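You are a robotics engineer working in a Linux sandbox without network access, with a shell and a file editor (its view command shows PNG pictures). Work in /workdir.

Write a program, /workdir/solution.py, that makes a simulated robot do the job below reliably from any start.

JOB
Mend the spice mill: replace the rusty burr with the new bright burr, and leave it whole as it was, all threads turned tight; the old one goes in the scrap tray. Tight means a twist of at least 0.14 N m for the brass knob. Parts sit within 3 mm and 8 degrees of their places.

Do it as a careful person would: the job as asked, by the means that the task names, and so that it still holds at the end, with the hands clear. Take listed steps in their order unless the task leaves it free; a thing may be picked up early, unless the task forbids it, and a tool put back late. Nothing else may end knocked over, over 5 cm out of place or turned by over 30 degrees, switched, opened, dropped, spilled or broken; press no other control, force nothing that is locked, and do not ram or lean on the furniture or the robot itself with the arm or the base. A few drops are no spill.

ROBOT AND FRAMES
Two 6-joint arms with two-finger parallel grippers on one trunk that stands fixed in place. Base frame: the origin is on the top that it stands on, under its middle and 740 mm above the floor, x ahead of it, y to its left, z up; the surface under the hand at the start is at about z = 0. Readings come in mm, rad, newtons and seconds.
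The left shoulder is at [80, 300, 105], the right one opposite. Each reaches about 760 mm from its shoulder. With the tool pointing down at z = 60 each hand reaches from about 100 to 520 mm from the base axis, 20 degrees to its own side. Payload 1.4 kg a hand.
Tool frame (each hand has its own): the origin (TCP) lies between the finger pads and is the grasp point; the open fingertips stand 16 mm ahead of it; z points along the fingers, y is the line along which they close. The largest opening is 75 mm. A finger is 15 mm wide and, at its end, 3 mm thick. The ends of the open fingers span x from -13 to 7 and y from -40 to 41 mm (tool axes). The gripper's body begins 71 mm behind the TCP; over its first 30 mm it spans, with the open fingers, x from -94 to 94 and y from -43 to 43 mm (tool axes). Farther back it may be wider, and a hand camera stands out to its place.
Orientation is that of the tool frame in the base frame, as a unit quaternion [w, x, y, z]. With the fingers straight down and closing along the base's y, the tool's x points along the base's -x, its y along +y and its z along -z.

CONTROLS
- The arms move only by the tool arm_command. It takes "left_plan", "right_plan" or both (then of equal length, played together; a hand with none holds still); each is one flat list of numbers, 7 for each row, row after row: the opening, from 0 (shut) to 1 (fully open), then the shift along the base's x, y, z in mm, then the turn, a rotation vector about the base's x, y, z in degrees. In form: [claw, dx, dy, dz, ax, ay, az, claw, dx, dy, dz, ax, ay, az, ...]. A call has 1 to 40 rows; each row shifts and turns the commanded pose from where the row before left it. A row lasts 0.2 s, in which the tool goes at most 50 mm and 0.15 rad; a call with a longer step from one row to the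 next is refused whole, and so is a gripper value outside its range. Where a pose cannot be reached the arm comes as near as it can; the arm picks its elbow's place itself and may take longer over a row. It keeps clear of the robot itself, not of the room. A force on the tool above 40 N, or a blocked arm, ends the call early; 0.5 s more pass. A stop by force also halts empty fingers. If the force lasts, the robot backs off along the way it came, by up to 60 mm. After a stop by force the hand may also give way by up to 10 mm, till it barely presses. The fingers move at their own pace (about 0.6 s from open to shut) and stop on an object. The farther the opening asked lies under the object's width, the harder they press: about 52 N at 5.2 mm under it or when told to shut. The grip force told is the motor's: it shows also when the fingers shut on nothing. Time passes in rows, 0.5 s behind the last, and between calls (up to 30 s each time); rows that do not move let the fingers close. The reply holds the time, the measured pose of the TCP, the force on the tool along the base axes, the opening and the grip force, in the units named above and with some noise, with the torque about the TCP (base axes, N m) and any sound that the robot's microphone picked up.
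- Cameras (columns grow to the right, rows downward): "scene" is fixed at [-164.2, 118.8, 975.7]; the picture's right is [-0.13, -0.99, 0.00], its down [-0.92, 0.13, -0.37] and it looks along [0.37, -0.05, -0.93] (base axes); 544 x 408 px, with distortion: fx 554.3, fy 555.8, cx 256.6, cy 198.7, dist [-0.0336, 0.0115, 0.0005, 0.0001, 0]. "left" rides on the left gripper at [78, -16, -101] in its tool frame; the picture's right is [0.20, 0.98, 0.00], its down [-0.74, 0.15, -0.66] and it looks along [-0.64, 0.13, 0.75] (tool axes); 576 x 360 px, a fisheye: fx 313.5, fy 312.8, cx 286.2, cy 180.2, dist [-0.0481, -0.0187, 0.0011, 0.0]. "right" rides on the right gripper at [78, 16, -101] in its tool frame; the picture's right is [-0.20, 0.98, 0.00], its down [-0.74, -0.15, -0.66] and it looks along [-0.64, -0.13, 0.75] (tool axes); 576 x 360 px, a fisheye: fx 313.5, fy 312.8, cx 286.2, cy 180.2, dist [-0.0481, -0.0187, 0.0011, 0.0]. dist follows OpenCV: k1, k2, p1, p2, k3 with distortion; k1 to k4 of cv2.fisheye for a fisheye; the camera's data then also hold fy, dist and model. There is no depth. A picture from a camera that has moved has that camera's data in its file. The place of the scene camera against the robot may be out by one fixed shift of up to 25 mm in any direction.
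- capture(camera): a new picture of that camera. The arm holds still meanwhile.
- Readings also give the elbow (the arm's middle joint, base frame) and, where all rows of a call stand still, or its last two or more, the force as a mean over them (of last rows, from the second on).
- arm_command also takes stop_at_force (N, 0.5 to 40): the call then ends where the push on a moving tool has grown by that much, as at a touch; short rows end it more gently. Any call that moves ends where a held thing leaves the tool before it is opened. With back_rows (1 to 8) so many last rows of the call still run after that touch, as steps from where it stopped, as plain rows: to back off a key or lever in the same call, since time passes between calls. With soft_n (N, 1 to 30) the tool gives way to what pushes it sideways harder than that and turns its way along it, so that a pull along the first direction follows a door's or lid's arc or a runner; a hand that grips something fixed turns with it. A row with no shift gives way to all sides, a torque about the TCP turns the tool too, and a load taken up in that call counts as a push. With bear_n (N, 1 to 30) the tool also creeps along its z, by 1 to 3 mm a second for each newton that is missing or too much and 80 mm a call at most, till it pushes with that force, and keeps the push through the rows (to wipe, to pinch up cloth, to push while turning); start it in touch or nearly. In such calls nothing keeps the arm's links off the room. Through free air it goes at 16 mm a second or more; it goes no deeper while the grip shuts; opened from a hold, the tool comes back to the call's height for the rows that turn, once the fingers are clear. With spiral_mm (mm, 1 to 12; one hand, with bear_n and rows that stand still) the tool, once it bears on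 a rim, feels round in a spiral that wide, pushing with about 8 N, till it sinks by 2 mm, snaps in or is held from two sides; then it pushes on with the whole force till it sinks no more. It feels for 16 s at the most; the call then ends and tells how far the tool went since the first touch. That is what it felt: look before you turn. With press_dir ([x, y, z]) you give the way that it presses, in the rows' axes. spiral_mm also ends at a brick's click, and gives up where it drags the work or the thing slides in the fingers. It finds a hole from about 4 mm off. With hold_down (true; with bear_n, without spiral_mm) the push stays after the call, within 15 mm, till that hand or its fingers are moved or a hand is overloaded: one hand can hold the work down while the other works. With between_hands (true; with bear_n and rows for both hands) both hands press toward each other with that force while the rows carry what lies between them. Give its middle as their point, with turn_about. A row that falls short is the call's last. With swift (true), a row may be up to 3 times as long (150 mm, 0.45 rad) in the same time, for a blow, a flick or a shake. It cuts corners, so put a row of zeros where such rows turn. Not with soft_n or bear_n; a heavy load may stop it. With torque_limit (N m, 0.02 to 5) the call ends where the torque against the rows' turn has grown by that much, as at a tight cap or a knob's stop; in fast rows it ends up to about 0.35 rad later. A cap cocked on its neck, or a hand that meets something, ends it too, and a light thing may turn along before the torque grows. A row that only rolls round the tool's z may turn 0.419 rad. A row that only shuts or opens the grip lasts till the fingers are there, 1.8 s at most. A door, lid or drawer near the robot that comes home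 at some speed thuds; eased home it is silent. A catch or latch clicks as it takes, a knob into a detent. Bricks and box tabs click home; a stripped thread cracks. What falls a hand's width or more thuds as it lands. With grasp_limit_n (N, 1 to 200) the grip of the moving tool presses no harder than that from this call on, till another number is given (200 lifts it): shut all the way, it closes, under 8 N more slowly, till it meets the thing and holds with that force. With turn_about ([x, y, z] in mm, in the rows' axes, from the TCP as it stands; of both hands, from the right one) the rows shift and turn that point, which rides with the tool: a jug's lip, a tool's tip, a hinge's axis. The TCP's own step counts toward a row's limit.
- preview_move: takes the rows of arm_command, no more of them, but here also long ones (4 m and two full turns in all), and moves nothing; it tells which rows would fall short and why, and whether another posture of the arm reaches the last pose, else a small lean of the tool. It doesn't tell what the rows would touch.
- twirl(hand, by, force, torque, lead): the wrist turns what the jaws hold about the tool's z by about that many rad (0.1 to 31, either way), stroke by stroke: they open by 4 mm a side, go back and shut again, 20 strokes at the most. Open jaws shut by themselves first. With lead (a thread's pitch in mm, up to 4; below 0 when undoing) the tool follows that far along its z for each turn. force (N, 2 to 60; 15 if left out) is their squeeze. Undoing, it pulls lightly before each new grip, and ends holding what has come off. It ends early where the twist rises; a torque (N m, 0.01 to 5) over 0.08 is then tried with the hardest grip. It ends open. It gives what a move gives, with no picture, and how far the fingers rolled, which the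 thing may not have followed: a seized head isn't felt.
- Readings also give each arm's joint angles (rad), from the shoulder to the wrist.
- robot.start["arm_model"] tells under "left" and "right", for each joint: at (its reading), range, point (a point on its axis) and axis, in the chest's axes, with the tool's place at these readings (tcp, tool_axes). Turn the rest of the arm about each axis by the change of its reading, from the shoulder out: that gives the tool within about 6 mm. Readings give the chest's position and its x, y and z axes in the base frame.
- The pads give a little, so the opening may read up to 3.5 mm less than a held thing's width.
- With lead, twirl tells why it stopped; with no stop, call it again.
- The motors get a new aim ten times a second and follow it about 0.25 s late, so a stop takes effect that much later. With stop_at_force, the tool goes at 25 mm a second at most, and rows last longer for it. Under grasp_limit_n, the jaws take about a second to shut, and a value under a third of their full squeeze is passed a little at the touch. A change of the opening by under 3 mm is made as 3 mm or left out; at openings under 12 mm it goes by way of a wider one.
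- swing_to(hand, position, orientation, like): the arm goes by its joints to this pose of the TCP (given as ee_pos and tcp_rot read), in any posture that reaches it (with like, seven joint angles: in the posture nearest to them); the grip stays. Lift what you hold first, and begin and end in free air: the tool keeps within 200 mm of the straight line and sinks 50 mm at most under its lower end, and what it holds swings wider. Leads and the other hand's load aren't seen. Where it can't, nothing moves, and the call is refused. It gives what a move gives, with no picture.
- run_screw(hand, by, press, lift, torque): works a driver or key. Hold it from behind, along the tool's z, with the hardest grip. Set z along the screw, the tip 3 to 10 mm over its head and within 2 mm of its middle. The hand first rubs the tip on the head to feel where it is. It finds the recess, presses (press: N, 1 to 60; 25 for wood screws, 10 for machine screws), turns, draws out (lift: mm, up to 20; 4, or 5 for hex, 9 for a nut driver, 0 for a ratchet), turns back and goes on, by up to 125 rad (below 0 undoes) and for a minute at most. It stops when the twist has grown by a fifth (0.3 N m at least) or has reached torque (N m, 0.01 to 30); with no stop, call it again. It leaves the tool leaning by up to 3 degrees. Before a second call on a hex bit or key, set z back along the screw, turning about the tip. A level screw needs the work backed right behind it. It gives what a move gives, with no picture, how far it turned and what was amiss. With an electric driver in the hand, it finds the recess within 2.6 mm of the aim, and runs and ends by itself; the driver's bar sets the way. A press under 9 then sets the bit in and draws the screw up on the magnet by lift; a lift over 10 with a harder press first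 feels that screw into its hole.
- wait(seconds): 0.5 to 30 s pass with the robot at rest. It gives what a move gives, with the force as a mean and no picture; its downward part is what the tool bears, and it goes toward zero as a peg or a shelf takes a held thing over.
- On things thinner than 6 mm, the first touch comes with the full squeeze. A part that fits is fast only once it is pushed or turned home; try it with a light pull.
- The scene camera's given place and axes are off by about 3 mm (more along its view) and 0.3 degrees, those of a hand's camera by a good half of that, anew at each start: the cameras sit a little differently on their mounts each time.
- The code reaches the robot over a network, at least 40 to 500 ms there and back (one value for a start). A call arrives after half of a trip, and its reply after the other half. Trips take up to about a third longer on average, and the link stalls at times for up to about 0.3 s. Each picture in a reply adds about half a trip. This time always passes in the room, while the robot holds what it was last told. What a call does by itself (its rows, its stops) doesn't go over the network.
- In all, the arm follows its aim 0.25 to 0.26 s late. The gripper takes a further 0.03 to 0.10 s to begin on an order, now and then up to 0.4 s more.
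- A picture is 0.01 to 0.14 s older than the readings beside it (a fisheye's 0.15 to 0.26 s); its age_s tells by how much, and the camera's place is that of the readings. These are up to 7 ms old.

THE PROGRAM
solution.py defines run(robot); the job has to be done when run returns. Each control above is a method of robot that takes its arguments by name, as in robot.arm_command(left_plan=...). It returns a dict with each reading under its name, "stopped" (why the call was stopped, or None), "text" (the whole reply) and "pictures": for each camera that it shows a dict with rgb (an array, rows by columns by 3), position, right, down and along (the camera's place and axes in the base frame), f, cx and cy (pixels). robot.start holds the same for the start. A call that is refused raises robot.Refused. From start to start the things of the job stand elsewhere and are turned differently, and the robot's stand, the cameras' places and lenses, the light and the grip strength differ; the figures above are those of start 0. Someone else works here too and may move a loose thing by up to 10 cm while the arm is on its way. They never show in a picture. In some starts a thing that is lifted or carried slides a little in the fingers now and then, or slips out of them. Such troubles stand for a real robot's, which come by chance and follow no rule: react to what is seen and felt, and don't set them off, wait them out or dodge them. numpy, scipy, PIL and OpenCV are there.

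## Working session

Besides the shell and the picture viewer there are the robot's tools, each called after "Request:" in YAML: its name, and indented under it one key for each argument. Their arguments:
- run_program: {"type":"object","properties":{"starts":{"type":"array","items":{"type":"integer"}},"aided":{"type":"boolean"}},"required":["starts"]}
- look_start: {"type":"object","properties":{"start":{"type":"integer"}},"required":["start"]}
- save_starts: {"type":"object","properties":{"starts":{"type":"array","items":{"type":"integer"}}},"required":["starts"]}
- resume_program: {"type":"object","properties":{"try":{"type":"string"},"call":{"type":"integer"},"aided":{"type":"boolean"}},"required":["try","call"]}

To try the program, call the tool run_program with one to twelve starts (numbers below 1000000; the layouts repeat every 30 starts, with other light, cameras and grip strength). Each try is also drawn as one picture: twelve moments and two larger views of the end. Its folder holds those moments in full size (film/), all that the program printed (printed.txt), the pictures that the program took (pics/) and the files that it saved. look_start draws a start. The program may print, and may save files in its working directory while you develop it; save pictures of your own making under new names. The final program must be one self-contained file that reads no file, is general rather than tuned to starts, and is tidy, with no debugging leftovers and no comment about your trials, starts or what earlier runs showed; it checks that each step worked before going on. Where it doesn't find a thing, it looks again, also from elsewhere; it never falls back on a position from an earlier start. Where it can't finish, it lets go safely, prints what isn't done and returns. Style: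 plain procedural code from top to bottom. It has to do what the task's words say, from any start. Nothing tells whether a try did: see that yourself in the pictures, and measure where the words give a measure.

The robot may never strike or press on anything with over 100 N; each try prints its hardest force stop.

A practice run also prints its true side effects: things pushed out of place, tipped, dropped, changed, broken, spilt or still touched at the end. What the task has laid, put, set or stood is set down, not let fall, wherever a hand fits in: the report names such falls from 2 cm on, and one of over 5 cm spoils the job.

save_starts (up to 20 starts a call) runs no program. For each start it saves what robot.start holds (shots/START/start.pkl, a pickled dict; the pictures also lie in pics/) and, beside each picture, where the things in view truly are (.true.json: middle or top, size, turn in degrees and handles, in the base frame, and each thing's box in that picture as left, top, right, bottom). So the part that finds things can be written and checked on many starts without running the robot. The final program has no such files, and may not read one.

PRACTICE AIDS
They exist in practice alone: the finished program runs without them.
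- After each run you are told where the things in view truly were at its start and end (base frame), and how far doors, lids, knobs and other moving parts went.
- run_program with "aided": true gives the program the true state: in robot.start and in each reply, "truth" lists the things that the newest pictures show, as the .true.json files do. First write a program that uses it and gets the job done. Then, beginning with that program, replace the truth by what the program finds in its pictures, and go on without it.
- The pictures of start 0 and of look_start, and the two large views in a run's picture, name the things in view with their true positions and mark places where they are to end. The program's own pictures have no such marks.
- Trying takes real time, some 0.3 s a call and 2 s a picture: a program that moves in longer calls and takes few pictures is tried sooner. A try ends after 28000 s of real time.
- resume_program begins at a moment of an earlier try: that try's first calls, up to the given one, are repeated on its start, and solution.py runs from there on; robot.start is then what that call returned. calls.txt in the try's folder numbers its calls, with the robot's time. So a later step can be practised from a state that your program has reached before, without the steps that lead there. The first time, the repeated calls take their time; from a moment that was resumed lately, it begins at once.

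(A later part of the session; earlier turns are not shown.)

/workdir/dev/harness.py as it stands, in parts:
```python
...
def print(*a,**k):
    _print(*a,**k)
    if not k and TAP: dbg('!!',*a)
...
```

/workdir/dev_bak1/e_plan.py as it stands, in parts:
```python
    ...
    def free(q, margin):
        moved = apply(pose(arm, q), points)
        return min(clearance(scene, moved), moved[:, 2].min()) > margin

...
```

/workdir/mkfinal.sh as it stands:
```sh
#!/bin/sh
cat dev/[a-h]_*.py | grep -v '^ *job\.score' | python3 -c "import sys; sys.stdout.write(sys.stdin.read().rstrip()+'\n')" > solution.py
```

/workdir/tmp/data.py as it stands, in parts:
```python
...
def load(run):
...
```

Request:
run_program:
  starts: [368,378,386,387,388,389,392,395,360,361,363,364]
  aided: true

```text
start 368: the program ran to its end; ended at 1034 s after 552 calls; force stops 0; side effects: none; picture: runs/043_start368/film.png
truly, at the start (base frame, mm): bright burr middle [34.0, 164.0, 36.0], turned -96.0 degrees; mill crank middle [185.0, 45.0, 123.0], turned -90.0 degrees; brass knob middle [185.0, 80.0, 124.0], turned -90.0 degrees; rusty burr middle [185.0, 80.0, 78.0], turned -90.0 degrees; scrap tray top [190.0, -120.0, 4.0], turned -90.0 degrees; mill leaflet middle [532.0, 197.0, 133.0], turned -85.0 degrees; scrap tray middle [190.0, -120.0, 13.0], turned -90.0 degrees
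truly, at the end (base frame, mm): bright burr middle [185.0, 80.0, 78.0], turned -89.0 degrees; mill crank middle [186.0, 45.0, 123.0], turned -89.0 degrees; brass knob middle [185.0, 80.0, 124.0], turned -67.0 degrees; rusty burr middle [192.0, -121.0, 40.0], turned -40.0 degrees; scrap tray top [190.0, -120.0, 4.0], turned -90.0 degrees; scrap tray middle [190.0, -120.0, 13.0], turned -90.0 degrees; mill leaflet middle [532.0, 197.0, 133.0], turned -85.0 degrees
The mill is mended.

start 378: the simulator could not run this start; take another

start 386: the program ran to its end; ended at 1126 s after 409 calls; force stops 0; side effects: none; picture: runs/043_start386/film.png
truly, at the start (base frame, mm): bright burr middle [333.0, 8.0, 36.0], turned -116.0 degrees; mill crank middle [235.0, -5.0, 123.0], turned -90.0 degrees; brass knob middle [235.0, 30.0, 124.0], turned -90.0 degrees; rusty burr middle [235.0, 30.0, 78.0], turned -90.0 degrees; scrap tray top [240.0, -170.0, 4.0], turned -90.0 degrees; scrap tray middle [240.0, -170.0, 13.0], turned -90.0 degrees; mill leaflet middle [577.0, 24.0, 133.0], turned -104.0 degrees
truly, at the end (base frame, mm): bright burr middle [235.0, 30.0, 78.0], turned -92.0 degrees; mill crank middle [234.0, -5.0, 123.0], turned -92.0 degrees; brass knob middle [235.0, 30.0, 124.0], turned 164.0 degrees; rusty burr middle [244.0, -176.0, 40.0], turned -38.0 degrees; scrap tray top [240.0, -170.0, 4.0], turned -90.0 degrees; scrap tray middle [240.0, -170.0, 13.0], turned -90.0 degrees
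unscrew_knob: the knob slipped out of the fingers
The mill is mended.

start 387: the program ran to its end; ended at 1063 s after 367 calls; force stops 0; side effects: none; picture: runs/043_start387/film.png
truly, at the start (base frame, mm): bright burr middle [205.0, 184.0, 36.0], turned -99.0 degrees; mill crank middle [235.0, 45.0, 123.0], turned -90.0 degrees; brass knob middle [235.0, 80.0, 124.0], turned -90.0 degrees; rusty burr middle [235.0, 80.0, 78.0], turned -90.0 degrees; scrap tray top [207.0, -37.0, 4.0], turned -24.0 degrees; mill leaflet middle [574.0, 27.0, 133.0], turned -78.0 degrees; scrap tray middle [207.0, -37.0, 13.0], turned -24.0 degrees
truly, at the end (base frame, mm): bright burr middle [235.0, 80.0, 78.0], turned -88.0 degrees; mill crank middle [237.0, 45.0, 123.0], turned -89.0 degrees; brass knob middle [235.0, 80.0, 124.0], turned -61.0 degrees; rusty burr middle [201.0, -36.0, 40.0], turned -100.0 degrees; scrap tray top [207.0, -37.0, 4.0], turned -23.0 degrees; scrap tray middle [207.0, -37.0, 13.0], turned -23.0 degrees
scrap_rusty_burr: the rusty burr slipped out of the fingers
The mill is mended.

start 388: the program ran to its end; ended at 935 s after 368 calls; force stops 0; side effects: none; picture: runs/043_start388/film.png
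truly, at the start (base frame, mm): bright burr middle [222.0, 210.0, 36.0], turned -130.0 degrees; mill crank middle [185.0, 45.0, 123.0], turned -90.0 degrees; brass knob middle [185.0, 80.0, 124.0], turned -90.0 degrees; rusty burr middle [185.0, 80.0, 78.0], turned -90.0 degrees; scrap tray top [190.0, -120.0, 4.0], turned -90.0 degrees; mill leaflet middle [522.0, 184.0, 133.0], turned -89.0 degrees; scrap tray middle [190.0, -120.0, 13.0], turned -90.0 degrees
truly, at the end (base frame, mm): bright burr middle [185.0, 81.0, 78.0], turned -90.0 degrees; mill crank middle [185.0, 46.0, 123.0], turned -91.0 degrees; brass knob middle [185.0, 80.0, 124.0], turned -61.0 degrees; rusty burr middle [193.0, -121.0, 40.0], turned -41.0 degrees; scrap tray top [190.0, -120.0, 4.0], turned -90.0 degrees; scrap tray middle [190.0, -120.0, 13.0], turned -90.0 degrees; mill leaflet middle [522.0, 184.0, 133.0], turned -89.0 degrees
fit_knob: the knob slipped out of the fingers
The mill is mended.

start 389: the program ran to its end; ended at 891 s after 347 calls; force stops 0; side effects: none; picture: runs/043_start389/film.png
truly, at the start (base frame, mm): bright burr middle [44.0, 130.0, 36.0], turned 74.0 degrees; mill crank middle [235.0, -5.0, 123.0], turned -90.0 degrees; brass knob middle [235.0, 30.0, 124.0], turned -90.0 degrees; rusty burr middle [235.0, 30.0, 78.0], turned -90.0 degrees; scrap tray top [240.0, -170.0, 4.0], turned -90.0 degrees; mill leaflet middle [565.0, 156.0, 133.0], turned -75.0 degrees; scrap tray middle [240.0, -170.0, 13.0], turned -90.0 degrees
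truly, at the end (base frame, mm): bright burr middle [235.0, 31.0, 78.0], turned 179.0 degrees; mill crank middle [235.0, -4.0, 123.0], turned -91.0 degrees; brass knob middle [235.0, 30.0, 124.0], turned -179.0 degrees; rusty burr middle [240.0, -174.0, 40.0], turned -37.0 degrees; scrap tray top [240.0, -170.0, 4.0], turned -90.0 degrees; scrap tray middle [240.0, -170.0, 13.0], turned -90.0 degrees; mill leaflet middle [565.0, 156.0, 133.0], turned -75.0 degrees
The mill is mended.

start 392: the program ran to its end; ended at 919 s after 364 calls; force stops 0; side effects: none; picture: runs/043_start392/film.png
truly, at the start (base frame, mm): bright burr middle [112.0, 4.0, 36.0], turned 27.0 degrees; mill crank middle [235.0, -5.0, 123.0], turned -90.0 degrees; brass knob middle [235.0, 30.0, 124.0], turned -90.0 degrees; rusty burr middle [235.0, 30.0, 78.0], turned -90.0 degrees; scrap tray top [255.0, -110.0, 4.0], turned -92.0 degrees; mill leaflet middle [571.0, 170.0, 133.0], turned -97.0 degrees; scrap tray middle [255.0, -110.0, 13.0], turned -92.0 degrees
truly, at the end (base frame, mm): bright burr middle [235.0, 30.0, 78.0], turned -1.0 degrees; mill crank middle [235.0, -5.0, 123.0], turned -91.0 degrees; brass knob middle [235.0, 30.0, 124.0], turned -65.0 degrees; rusty burr middle [261.0, -124.0, 40.0], turned -27.0 degrees; scrap tray top [255.0, -110.0, 4.0], turned -92.0 degrees; scrap tray middle [255.0, -110.0, 13.0], turned -92.0 degrees; mill leaflet middle [571.0, 170.0, 133.0], turned -97.0 degrees
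The mill is mended.

start 395: the program ran to its end; ended at 897 s after 345 calls; force stops 0; side effects: none; picture: runs/043_start395/film.png
truly, at the start (base frame, mm): bright burr middle [77.0, 105.0, 36.0], turned -23.0 degrees; mill crank middle [235.0, 95.0, 123.0], turned -90.0 degrees; brass knob middle [235.0, 130.0, 124.0], turned -90.0 degrees; rusty burr middle [235.0, 130.0, 78.0], turned -90.0 degrees; scrap tray top [267.0, 6.0, 4.0], turned 174.0 degrees; mill leaflet middle [603.0, 150.0, 133.0], turned -95.0 degrees; scrap tray middle [267.0, 6.0, 13.0], turned 174.0 degrees
truly, at the end (base frame, mm): bright burr middle [235.0, 130.0, 78.0], turned 89.0 degrees; mill crank middle [234.0, 95.0, 123.0], turned -91.0 degrees; brass knob middle [235.0, 130.0, 124.0], turned -65.0 degrees; rusty burr middle [266.0, 7.0, 40.0], turned -158.0 degrees; scrap tray top [267.0, 6.0, 4.0], turned 174.0 degrees; scrap tray middle [267.0, 6.0, 13.0], turned 174.0 degrees; grooved post middle [260.0, -780.0, 76.0], turned -90.0 degrees
The mill is mended.

start 360: the program ran to its end; ended at 935 s after 349 calls; force stops 0; side effects: none; picture: runs/043_start360/film.png
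truly, at the start (base frame, mm): bright burr middle [243.0, 201.0, 36.0], turned -22.0 degrees; mill crank middle [135.0, 45.0, 123.0], turned -90.0 degrees; brass knob middle [135.0, 80.0, 124.0], turned -90.0 degrees; rusty burr middle [135.0, 80.0, 78.0], turned -90.0 degrees; scrap tray top [158.0, -58.0, 4.0], turned 78.0 degrees; mill leaflet middle [435.0, 151.0, 133.0], turned -86.0 degrees; scrap tray middle [158.0, -58.0, 13.0], turned 78.0 degrees
truly, at the end (base frame, mm): bright burr middle [135.0, 80.0, 78.0], turned -1.0 degrees; mill crank middle [135.0, 45.0, 123.0], turned -91.0 degrees; brass knob middle [135.0, 80.0, 124.0], turned -59.0 degrees; rusty burr middle [161.0, -63.0, 40.0], turned -120.0 degrees; scrap tray top [158.0, -58.0, 4.0], turned 78.0 degrees; mill leaflet middle [435.0, 151.0, 133.0], turned -86.0 degrees; scrap tray middle [158.0, -58.0, 13.0], turned 78.0 degrees
The mill is mended.

start 361: the program ran to its end; ended at 954 s after 348 calls; force stops 0; side effects: none; picture: runs/043_start361/film.png
truly, at the start (base frame, mm): bright burr middle [262.0, 189.0, 36.0], turned 48.0 degrees; mill crank middle [235.0, -105.0, 123.0], turned -90.0 degrees; brass knob middle [235.0, -70.0, 124.0], turned -90.0 degrees; rusty burr middle [235.0, -70.0, 78.0], turned -90.0 degrees; scrap tray top [324.0, -160.0, 4.0], turned -90.0 degrees; scrap tray middle [324.0, -160.0, 13.0], turned -90.0 degrees; mill leaflet middle [530.0, -54.0, 133.0], turned -86.0 degrees
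truly, at the end (base frame, mm): bright burr middle [235.0, -70.0, 78.0], turned -1.0 degrees; mill crank middle [235.0, -105.0, 123.0], turned -92.0 degrees; brass knob middle [235.0, -70.0, 124.0], turned 178.0 degrees; rusty burr middle [323.0, -162.0, 40.0], turned -154.0 degrees; scrap tray top [324.0, -160.0, 4.0], turned -90.0 degrees; scrap tray middle [324.0, -160.0, 13.0], turned -90.0 degrees
The mill is mended.

start 363: the program ran to its end; ended at 947 s after 362 calls; force stops 0; side effects: none; picture: runs/043_start363/film.png
truly, at the start (base frame, mm): bright burr middle [152.0, 142.0, 36.0], turned -168.0 degrees; mill crank middle [235.0, -5.0, 123.0], turned -90.0 degrees; brass knob middle [235.0, 30.0, 124.0], turned -90.0 degrees; rusty burr middle [235.0, 30.0, 78.0], turned -90.0 degrees; scrap tray top [187.0, -103.0, 4.0], turned 136.0 degrees; mill leaflet middle [492.0, -45.0, 133.0], turned -87.0 degrees; scrap tray middle [187.0, -103.0, 13.0], turned 136.0 degrees
truly, at the end (base frame, mm): bright burr middle [235.0, 30.0, 78.0], turned 179.0 degrees; mill crank middle [235.0, -5.0, 123.0], turned -91.0 degrees; brass knob middle [235.0, 30.0, 124.0], turned -43.0 degrees; rusty burr middle [189.0, -104.0, 40.0], turned -101.0 degrees; scrap tray top [187.0, -103.0, 4.0], turned 136.0 degrees; scrap tray middle [187.0, -103.0, 13.0], turned 136.0 degrees
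The mill is mended.

start 364: the simulator could not run this start; take another
```

```bash
cd /workdir; cat > tmp/c33.py <<'EOF'
import pickle,sys,glob,numpy as np
np.set_printoptions(suppress=True,linewidth=220,precision=2)
for d in sorted(glob.glob('/workdir/runs/'+sys.argv[1])):
    try: start,L=pickle.load(open(d+'/log.pkl','rb'))
    except Exception: continue
    tw=[];ky=[];snd=set()
    for i,(n,kw,r) in enumerate(L):
        if 'crack' in r.get('text',''): snd.add(i)
        for s in('left','right'):
            p=kw.get(s+'_plan')
            if n=='arm_command' and p and len(p)==28 and p[6]==-1.25:
                tw.append(r[s+'_wrist_torque'][2]); k=[t for t in r.get('truth',[]) if 'knob' in t['name']]; ky.append(k[0]['yaw'] if k else np.nan); g=r[s+'_grip_force']
    if tw: print(d[-3:],'grip',g,'crack',snd,'\n  tw',np.array(tw),'\n  yaw',np.array(ky).astype(int))
EOF
python3 tmp/c33.py '043_*'; grep "==" runs/043_start368/dbg.txt
```

```text
360 grip 52.2 crack set() 
  tw [0.32 0.32 0.31 0.62 0.82] 
  yaw [-53 -55 -58 -59 -59]
361 grip 57.1 crack set() 
  tw [0.14 0.3  0.32 0.34 0.33 0.33 0.69 0.83] 
  yaw [-171 -172 -174 -176 -179  179  178  178]
363 grip 52.7 crack set() 
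  tw [0.31 0.31 0.28 0.62 0.71] 
  yaw [-40 -41 -43 -43 -43]
368 grip 56.0 crack set() 
  tw [0.34 0.31 0.32 0.28 0.66 0.61] 
  yaw [-60 -63 -65 -67 -67 -67]
386 grip 57.9 crack set() 
  tw [0.31 0.33 0.34 0.39 0.84 0.75] 
  yaw [171 168 166 164 164 164]
387 grip 53.8 crack set() 
  tw [0.26 0.3  0.33 0.31 0.46 0.52] 
  yaw [-53 -55 -58 -60 -62 -62]
388 grip 59.2 crack set() 
  tw [0.28 0.28 0.32 0.22 0.29 0.31 0.29 0.35 0.46 0.72] 
  yaw [-50 -51 -53 -53 -54 -56 -58 -60 -61 -61]
389 grip 51.5 crack set() 
  tw [0.16 0.27 0.29 0.31 0.33 0.36 0.34 0.35 0.55 0.63] 
  yaw [-166 -166 -168 -170 -172 -174 -177 -179 -179 -179]
392 grip 51.9 crack set() 
  tw [0.33 0.42 0.76 0.7 ] 
  yaw [-63 -65 -65 -65]
395 grip 59.2 crack set() 
  tw [0.23 0.22 0.24 0.29 0.3  0.31 0.67 0.91] 
  yaw [-53 -55 -58 -60 -62 -65 -65 -65]
== wake_up at call 0
== survey at call 6
== unscrew_knob at call 36
== take_off_crank at call 119
== scrap_rusty_burr at call 144
== fit_burr at call 169
== fit_crank at call 402
== fit_knob at call 431
== inspect_mill at call 535
== inspect_tray at call 540
== put_in_order at call 549
```

```bash
cd /workdir; cat > tmp/c34.py <<'EOF'
import pickle,sys,glob,numpy as np
np.set_printoptions(suppress=True,linewidth=220,precision=2)
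R=[]
for d in sorted(glob.glob('/workdir/runs/0*')):
    try: start,L=pickle.load(open(d+'/log.pkl','rb'))
    except Exception: continue
    tw=[];ky=[];snd=set();q=[]
    for i,(n,kw,r) in enumerate(L):
        if 'crack' in r.get('text',''): print('CRACK',d,i)
        for s in('left','right'):
            p=kw.get(s+'_plan')
            if n=='arm_command' and p and len(p)==28 and p[6]==-1.25:
                tw.append(r[s+'_wrist_torque'][2]); k=[t for t in r.get('truth',[]) if 'knob' in t['name']]; ky.append(k[0]['yaw'] if k else np.nan); q.append(r[s+'_joint angles'][6])
    if len(tw)>2: R.append((max(tw),d[-12:],np.array(tw[-6:]),np.degrees(np.diff(q[-6:])).round(1),np.diff(ky[-6:])))
R.sort(key=lambda r:r[0]); print(len(R),np.array([r[0] for r in R]))
for r in R[:6]+R[-4:]: print(*r[1:])
EOF
python3 tmp/c34.py; sed -n '/== fit_burr/,/== fit_crank/p' runs/043_start368/dbg.txt | cut -c1-170 | head -50
```

```text
== fit_burr at call 169
#223 choose_grasp(bright burr ( ) (18 12 24 30) <lambda> None) = None TRUE [34.0, 164.0, 36.0] y-96.0 t0
#223 t458 > rearrange(bright burr)
 #315 choose_grasp(bright burr ( ) (0 15 -15 30) <lambda>) = None TRUE [34.0, 164.0, 36.0] y-96.0 t0
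 #329 choose_grasp(bright burr (  ) (0 15 -15 30) <lambda>) = left c2.7 [ 51 164  78] [-72.5 -15. ] TRUE [34.0, 164.0, 36.0] y-96.0 t0
 #329 t458 > take(bright burr left c2.7 [ 51 164  78] [-72.5 -15. ])
   #332 spot_bore(view28 [ 51.09 164.07  35.75]) = <50.6 164.7 -3.7 y-9.3 t0.6> 
  #332 relocate(bright burr view28) = True TRUE [34.0, 164.0, 36.0] y-96.0 t0
 #339 < take = True TRUE [36.0, 164.0, 36.0] y-95.0 t0
 #340 t518 > set_down(left <60.5 119.7 0.3 y35.3 t0.9>)
  #342 in_hand_look(left view29) = fit<0.5 -0.4 -74.1 y66.3 t0.9> s0.63 n242 
  #347 lower(left <60.5 119.7 0.3 y35.3 t0.9>) = 0.16 
   #350 spot_bore(view30 [ 59.69 120.36  35.75]) = <61.6 121.4 -2.7 y36.0 t0.5> 
  #350 relocate(bright burr view30) = True TRUE [50.0, 120.0, 36.0] y-51.0 t0
#355 choose_grasp(bright burr ( ) (18 12 24 30) <lambda> None) = left c1.6 [ 62 121  45] [-36.1  18. ] TRUE [50.0, 120.0, 36.0] y-51.0 t0
#355 t533 > take(bright burr left c1.6 [ 62 121  45] [-36.1  18. ])
  #358 spot_bore(view31 [ 61.95 121.33  32.85]) = <61.3 113.9 1.7 y34.7 t0.7> 
 #358 relocate(bright burr view31) = True TRUE [50.0, 120.0, 36.0] y-51.0 t0
#363 < take = True TRUE [49.0, 118.0, 36.0] y-52.0 t1
#364 t547 > thread_burr(left -2.90)
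 #366 in_hand_look(left view32) = fit<-0.7 -0.1 -47.2 y75.1 t0.2> s0.59 n303 
 #373 in_hand_look(left view33) = fit<-0.6 -0.2 -48.1 y67.0 t0.6> s0.60 n277 
 #380 in_hand_look(left view34) = fit<-0.1 -0.2 -47.8 y68.4 t0.4> s0.59 n286 
 #388 in_hand_look(left view35) = fit<-0.1 -0.2 -47.8 y65.5 t0.4> s0.59 n281 
#392 < thread_burr = <198.5 66.8 88.6 y111.5 t162.6> 
   foot <196.6 70.3 115.9 y-2.7 t0.5> TRUE [185.0, 80.0, 151.0] y-88.0 t1
#392 t594 > seat_burr(left <198.5 66.8 88.6 y111.5 t162.6>)
   foot <196.6 68.3 43.1 y-3.3 t0.4> TRUE [185.0, 81.0, 78.0] y-89.0 t0
#402 spot_on_shaft(bright burr (view36 view37)) = <196.5 71.8 44.0 y88.3 t0.0> TRUE [185.0, 81.0, 78.0] y-89.0 t0 score 0.86 
== fit_crank at call 402Traceback (most recent call last):
  File "/workdir/tmp/c34.py", line 8, in <module>
    for i,(n,kw,r) in enumerate(L):
          ^^^^^^^^
ValueError: too many values to unpack (expected 3)
```

```bash
cd /workdir; sed -i "s#/workdir/runs/0\*#/workdir/runs/0[2-4]*#; s/    tw=\[\];ky/    if not L or len(L[0])!=3: continue\n    tw=[];ky/" tmp/c34.py; python3 tmp/c34.py
```

```text
78 [0.44 0.47 0.5  0.52 0.54 0.54 0.55 0.55 0.55 0.56 0.56 0.58 0.59 0.6  0.61 0.63 0.63 0.63 0.63 0.63 0.64 0.64 0.65 0.65 0.65 0.65 0.65 0.65 0.65 0.65 0.65 0.66 0.66 0.66 0.66 0.66 0.66 0.66 0.67 0.67 0.67 0.68 0.68
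 0.68 0.68 0.69 0.69 0.69 0.69 0.69 0.7  0.7  0.71 0.71 0.71 0.72 0.72 0.72 0.73 0.73 0.74 0.75 0.76 0.77 0.77 0.78 0.78 0.81 0.81 0.81 0.81 0.82 0.83 0.84 0.84 0.84 0.89 0.91]
/029_start19 [0.24 0.27 0.25 0.3  0.44 0.44] [-1.9 -2.2 -2.5 -1.6 -2.3] [-2. -2. -3. -2.  0.]
/029_start22 [0.28 0.35 0.3  0.27 0.47 0.46] [-2.1 -2.2 -2.4 -1.6 -2.1] [-2. -3. -2. -2.  0.]
/038_start62 [0.32 0.31 0.31 0.48 0.5 ] [-1.8 -2.5 -1.5 -2.3] [-2. -3. -1.  0.]
043_start387 [0.26 0.3  0.33 0.31 0.46 0.52] [-2.4 -2.3 -1.8 -1.6 -1.5] [-2. -3. -2. -2.  0.]
/031_start39 [0.29 0.31 0.26 0.32 0.45 0.54] [-2.3 -2.3 -2.5 -1.  -1.7] [-2. -3. -2. -1.  0.]
038_start119 [0.23 0.07 0.2  0.36 0.46 0.54] [-3.2 -1.4 -1.4 -1.7 -1.6] [0. 0. 0. 0. 0.]
040_start311 [0.31 0.35 0.33 0.7  0.84] [-2.1 -2.4 -0.5 -1.1] [-2. -2. -1.  0.]
043_start386 [0.31 0.33 0.34 0.39 0.84 0.75] [-2.3 -2.  -2.  -0.2 -1.9] [-3. -2. -2.  0.  0.]
042_start359 [0.3  0.3  0.34 0.3  0.51 0.89] [-2.1 -2.5 -2.1 -1.7 -0.3] [-2. -3. -2. -2.  0.]
043_start395 [0.24 0.29 0.3  0.31 0.67 0.91] [-2.  -2.  -2.3 -0.8 -0.2] [-2. -2. -3.  0.  0.]
```

```bash
cd /workdir; cat > tmp/c35.py <<'EOF'
import pickle,sys,glob,numpy as np
np.set_printoptions(suppress=True,linewidth=220,precision=2)
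for d in ['029_start19','029_start22','038_start62','043_start387','043_start395','043_start386','042_start359']:
    start,L=pickle.load(open('/workdir/runs/'+d+'/log.pkl','rb')); free=[];light=[];hard=[]
    for i,(n,kw,r) in enumerate(L):
        for s in('left','right'):
            p=kw.get(s+'_plan')
            if n=='arm_command' and p:
                P=np.reshape(p,(-1,7)); turn=P[:,6].sum(); 
                if turn<-150 and P[0,0]>.3 and abs(P[:,1:4].sum(0)).max()<10: free.append(r[s+'_wrist_torque'][2])
                if turn<-150 and P[0,0]==0 and abs(P[:,1:4].sum(0)).max()<10: light.append(r[s+'_wrist_torque'][2])
                if len(P)==4 and P[0,6]==-1.25: hard.append((r[s+'_wrist_torque'][2],r[s+'_finger_gap'],r[s+'_grip_force'],*r[s+'_ft_force']))
    print(d,'open',np.array(free),'light',np.array(light)); print(np.array(hard).T[:,-7:])
EOF
python3 tmp/c35.py
```

```text
029_start19 open [0.04 0.03 0.06 0.05 0.03 0.04 0.03 0.04 0.07 0.07] light [ 0.06  0.09  0.1   0.06  0.09  0.09  0.07  0.09  0.08  0.11 -0.07]
[[ 0.24  0.24  0.27  0.25  0.3   0.44  0.44]
 [28.8  29.   29.   29.   29.   29.   28.8 ]
 [57.9  58.3  57.8  58.1  58.3  58.   57.7 ]
 [-1.4  -1.9  -2.2  -2.4  -4.4  -3.6  -3.7 ]
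 [-1.2  -1.4   0.3  -0.1   3.5   3.7   2.9 ]
 [ 0.    0.7   0.2  -0.9  -0.9  -0.5  -0.6 ]]
029_start22 open [0.04 0.06 0.04 0.04 0.08 0.04 0.04 0.05 0.06 0.06] light [0.08 0.07 0.07 0.11 0.1  0.01 0.08 0.05 0.11 0.07 0.12 0.07 0.09]
[[ 0.27  0.28  0.35  0.3   0.27  0.47  0.46]
 [28.9  28.9  28.9  28.9  28.9  28.9  28.9 ]
 [60.4  60.1  59.6  59.8  59.6  59.4  59.7 ]
 [-0.4  -4.5  -3.9  -3.5  -3.6  -5.5  -4.5 ]
 [-1.4   1.7   2.1   2.7   2.2   3.3   4.4 ]
 [-0.3  -2.3  -2.1  -1.5  -1.3  -2.1  -2.6 ]]
038_start62 open [0.07 0.06 0.1  0.07 0.08 0.06 0.04 0.11 0.09 0.05] light [ 0.11  0.08  0.08  0.07  0.08  0.12  0.09  0.08  0.06 -0.16]
[[ 0.32  0.31  0.31  0.48  0.5 ]
 [29.2  29.2  29.2  29.2  29.2 ]
 [52.1  51.6  52.4  51.9  52.2 ]
 [-3.7  -4.7  -6.1  -5.2  -5.2 ]
 [ 1.7   2.5   2.6   3.1   2.5 ]
 [-0.2  -2.   -2.   -2.1  -1.8 ]]
043_start387 open [0.05 0.03 0.03 0.04 0.04 0.06 0.06 0.06 0.06 0.05] light [ 0.05  0.09  0.1   0.11  0.11  0.05  0.11  0.06  0.1   0.1  -0.08]
[[ 0.26  0.3   0.33  0.31  0.46  0.52]
 [29.   29.   29.   29.   29.   29.  ]
 [54.5  53.4  54.3  54.2  54.   53.8 ]
 [-3.1  -4.1  -2.3  -3.   -2.8  -2.8 ]
 [ 4.5   4.3   4.5   2.3   5.4   4.  ]
 [-0.5   0.1  -0.1  -0.5   0.    0.  ]]
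043_start395 open [0.01 0.06 0.05 0.03 0.05 0.06 0.03 0.   0.06] light [0.05 0.08 0.1  0.07 0.08 0.07 0.1  0.06]
[[ 0.22  0.24  0.29  0.3   0.31  0.67  0.91]
 [28.5  28.5  28.5  28.5  28.5  28.5  28.5 ]
 [59.3  58.8  58.9  58.9  58.9  58.9  59.2 ]
 [-5.2  -5.1  -4.6  -4.6  -3.4  -4.4  -4.4 ]
 [ 0.1   1.2   0.9  -1.    3.3   3.7   2.6 ]
 [ 0.6   0.    0.2  -0.1   0.1   0.4   0.  ]]
043_start386 open [0.05 0.05 0.03 0.07 0.06 0.09 0.06 0.1  0.07 0.05] light [ 0.09  0.1   0.07  0.11  0.06  0.11  0.09  0.1   0.07  0.08  0.27 -0.18]
[[ 0.31  0.33  0.34  0.39  0.84  0.75]
 [28.6  28.6  28.6  28.6  28.6  28.6 ]
 [58.1  57.8  58.1  57.6  57.8  57.9 ]
 [-4.2  -4.   -3.8  -2.2  -3.3  -3.4 ]
 [ 4.2   4.    4.    1.    3.5   2.8 ]
 [-0.3   0.   -0.6  -0.2   0.    0.1 ]]
042_start359 open [0.04 0.02 0.01 0.04 0.04 0.04 0.04 0.05 0.08 0.04] light [ 0.08  0.07  0.09  0.09  0.09  0.05  0.11  0.1  -0.22]
[[ 0.26  0.3   0.3   0.34  0.3   0.51  0.89]
 [28.6  28.6  28.6  28.6  28.6  28.6  28.6 ]
 [51.8  51.9  52.   52.4  52.   51.9  51.9 ]
 [-5.6  -4.7  -5.   -5.2  -4.1  -3.6  -5.6 ]
 [ 3.7   1.6   2.1   2.9   3.    4.3   3.6 ]
 [-0.1   0.   -0.2  -0.2   0.   -0.7  -0.1 ]]
```

```bash
cd /workdir; cp -r dev dev_bak3; ./mkfinal.sh; wc solution.py; awk 'length>120{print FILENAME":"FNR": "length": "$0}' dev/[a-h]_*.py | cut -c1-200; cat > tmp/lint.py <<'EOF'
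import ast,re,collections
s=open('/workdir/solution.py').read(); t=ast.parse(s)
uses=collections.Counter(n.id for n in ast.walk(t) if isinstance(n,ast.Name) and isinstance(n.ctx,ast.Load))
top=[n.name for n in t.body if isinstance(n,(ast.FunctionDef,ast.ClassDef))]+[x.id for n in t.body if isinstance(n,ast.Assign) for g in n.targets for x in ast.walk(g) if isinstance(x,ast.Name)]+[a.asname or a.name for n in t.body if isinstance(n,(ast.Import,ast.ImportFrom)) for a in n.names]
print('unused top',[n for n in top if not uses[n]],'dups',[n for n,c in collections.Counter(top).items() if c>1])
import builtins
for f in [n for n in t.body if isinstance(n,ast.FunctionDef)]:
    st={n.id for n in ast.walk(f) if isinstance(n,ast.Name) and isinstance(n.ctx,ast.Store)}|{a.arg for n in ast.walk(f) if isinstance(n,ast.arguments) for a in n.args+[x for x in (n.vararg,n.kwarg) if x]}|{n.name for n in ast.walk(f) if isinstance(n,(ast.FunctionDef,ast.ExceptHandler)) and n is not f and n.name}
    ld={n.id for n in ast.walk(f) if isinstance(n,ast.Name) and isinstance(n.ctx,ast.Load)}
    if st-ld-{'_'}: print(f.name,'unused',st-ld-{'_'})
    if ld-st-set(top)-set(dir(builtins)): print(f.name,'UNDEFINED',ld-st-set(top)-set(dir(builtins)))
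    if st&set(top): print(f.name,'shadows',st&set(top))
attrs=collections.Counter(n.attr for n in ast.walk(t) if isinstance(n,ast.Attribute) and isinstance(n.ctx,ast.Load))
print('attr unread',{n.attr for n in ast.walk(t) if isinstance(n,ast.Attribute) and isinstance(n.ctx,ast.Store) and not attrs[n.attr]}|{k.arg for n in ast.walk(t) if isinstance(n,ast.Call) and getattr(n.func,'id','')=='SimpleNamespace' for k in n.keywords if k.arg and not attrs[k.arg]})
EOF
python3 tmp/lint.py
```

```text
  2176  13007 100507 solution.py
dev/b_arm.py:148: 121:     """Moves through free air, or back again if it is stopped; learns from where the joints come to rest how they sag."""
dev/c_shapes.py:87: 121:         block((-7.5, 7.5), (-7.5, 7.5), (62, 71.5)), ring(4.5, 71.5), square(7.4, 71.5), ring(11.1, 62), square(7.6, 62)]
dev/c_shapes.py:89: 124: TRAY = [square(46, 4.1, 15), square(49, 25, 15), block((-65, 65), (-50, -45), (0, 25)), block((-65, 65), (45, 50), (0, 25)),
dev/c_shapes.py:92: 132:     piece for y in (300, -300) for piece in (block((22, 98), (y - 102, y + 102), (0, 12)), turned((52, 12), (52, 140), at=(60, y)))]
dev/c_shapes.py:111: 122:     return SimpleNamespace(name=name, parts=parts, shape=shape, points=points, middle=(points.min(0) + points.max(0)) / 2,
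dev/c_shapes.py:118: 149:     burr = BURR_SEAT, [grip((0, 0, 48), 22), grip((0, 0, 57), 22)], [grip((0, 0, 5), 34), grip((0, 0, 34), 22), grip((0, 0, 78), 18)], [(0, 96.5, 0)]
dev/c_shapes.py:120: 121:         knob=new_thing("knob", [(KNOB, "brass")], KNOB_SEAT, [grip((0, 0, 12), 30)], [grip((0, 0, 10), 20, False, True)],
dev/c_shapes.py:125: 123:                         [(79, 6, 0), (-79, 6, 0), (91, 0, 0), (-91, 0, 0), (130, -56, 0), (-130, -56, 0), (0, -157.5, 0)]),
dev/d_vision.py:49: 123:     inside = (uv[..., 0] > margin) & (uv[..., 0] < width - margin) & (uv[..., 1] > margin) & (uv[..., 1] < height - margin)
dev/d_vision.py:234: 123:         across, along = (np.linalg.norm(gx * float(np.cos(b)) + gy * float(np.sin(b)), axis=2) for b in (a, a + np.pi / 2))
dev/e_plan.py:19: 129:     return [piece for thing in vars(job.things).values() if thing.T is not None and not any(thing is other for other in left_out)
dev/e_plan.py:193: 125:     way_back = [shift(x, y, -6) @ G for x, y in ((6, 0), (0, 6), (-6, 0), (0, -6))] + [G, backed(G), shift(z=50) @ backed(G)]
dev/e_plan.py:210: 123:     options = [(awkwardness(arm, grasp.G) + abs(grasp.lean - leans[0]) / 25 + 0.02 * grasp.G[2, 3] + whim(job), arm, grasp)
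dev/e_plan.py:295: 123:         room = clearance(scene, spot + [[0, 0, 10], [0, 0, 70]]) if 140 < distance(arm, spot) < 420 and spot[0] > 50 else 0
dev/f_find.py:32: 127:         found = fit([bare], [(gripper(arm.gap)[:4], "black")], view.tool, (2.5, 2.5, 2.5, 0.1, 0.1, 0.1), (14, 10, 7, 4, 2, 2))
dev/f_find.py:124: 123:     first = np.r_[job.mill[:2, 3], heading(job.mill[:3, 0]), np.degrees(np.concatenate([arm.offsets for arm in job.arms]))]
dev/f_find.py:168: 129:     """The frame of a thing that sits on the mill's shaft, in its seat or a little higher; None if views do not show it there."""
dev/f_find.py:216: 121:     """Frames in which a thing fills what the views show of its colours about the mill, the best first, with how well."""
dev/f_find.py:252: 123:     strengths, shifts = [edge_strength(view, grow=2) for view in views], 2.0 * (np.indices((5, 5, 5)).reshape(3, -1).T - 2)
dev/f_find.py:311: 126:     around = [apply(on_mill(job, z, yaw), (r, 0, 0)) for z, r in ((0, 50), (RIM, 52), (140, 75)) for yaw in range(0, 360, 45)]
dev/f_find.py:382: 128:     tries = [fit([view], [(BURR, None)], T @ spin(yaw), (3, 3, 2, 0.5, 0.5, 12), (4, 2, 2), others) for yaw in range(0, 90, 15)]
dev/f_find.py:398: 123:     score = (np.minimum(rim, 0.3) - cv2.blur(light, (5, 5))) * (tint < 0.2) * (rim > -0.45) * shown * near_to(points, near)
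dev/g_hand.py:28: 124:     view = SimpleNamespace(**{**vars(view), "camera": inv(jaws) @ arm.mount, "hidden": placed(gripper(arm.gap), inv(jaws))})
dev/g_hand.py:38: 129:     found = max((fit([view], thing.parts, T, (3, 0.4, 3, 0.5, 4, 8), (2, 2, 2, 2)) for T in starts), key=lambda one: one.support)
dev/g_hand.py:70: 123:     if thing.mounted or in_mill(thing) or np.mean(visible(view, apply(noted, thing.points), placed(MILL, job.mill))) < 0.3:
dev/g_hand.py:143: 123:     """A frame on one of spots in which level jaws can put the thing down with about the first of tilts that can be had."""
dev/g_hand.py:159: 121:         return place_for(job, arm, thing, in_hand, free_spots(job, arm, thing), [90 * (tilt(thing.T) > 130)]) is not None
dev/g_hand.py:223: 136:         grasp = choose_grasp(job, thing, thing.grips, leans, serves, arms) if (lying or upright(thing)) and not in_mill(thing) else None
dev/h_job.py:53: 125:     found = fit([view], knob.parts, slide(view, knob.parts, knob.T, 16, view.hidden)[0], (3, 3, 3, 3, 3, 1), (8, 6, 4, 2, 2))
dev/h_job.py:248: 132:         return [yaw for yaw in job.crank_yaw + np.arange(0, 360, 90) if can_lift(job, arm, in_hand, yaw, BURR_SEAT, SHAFT_TIP + 20)]
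dev/h_job.py:279: 132:         return on_mill(job, z, yaw) @ frame(rot(np.radians([-sy * dip, sx * dip, 0])), (sx * out, sy * out, 0)) @ inv(crank.in_hand)
dev/h_job.py:327: 132:                            background=[leaning([(NEAR_SIDE, -900), (NEAR_SIDE, 900)])], failures=0, random=np.random.default_rng(0))
unused top [] dups []
move shadows {'attempt'}
turned UNDEFINED {'at'}
settled shadows {'rest'}
outline shadows {'run'}
colour_edges shadows {'peak'}
route shadows {'moved'}
grasps shadows {'grip'}
jaw_frame shadows {'grip'}
gripped shadows {'grip'}
opening_for shadows {'grip'}
likely_frames shadows {'places'}
spot_lying shadows {'rest'}
take_hold shadows {'grip'}
scrap_rusty_burr shadows {'rest'}
attr unread {'tight'}
```

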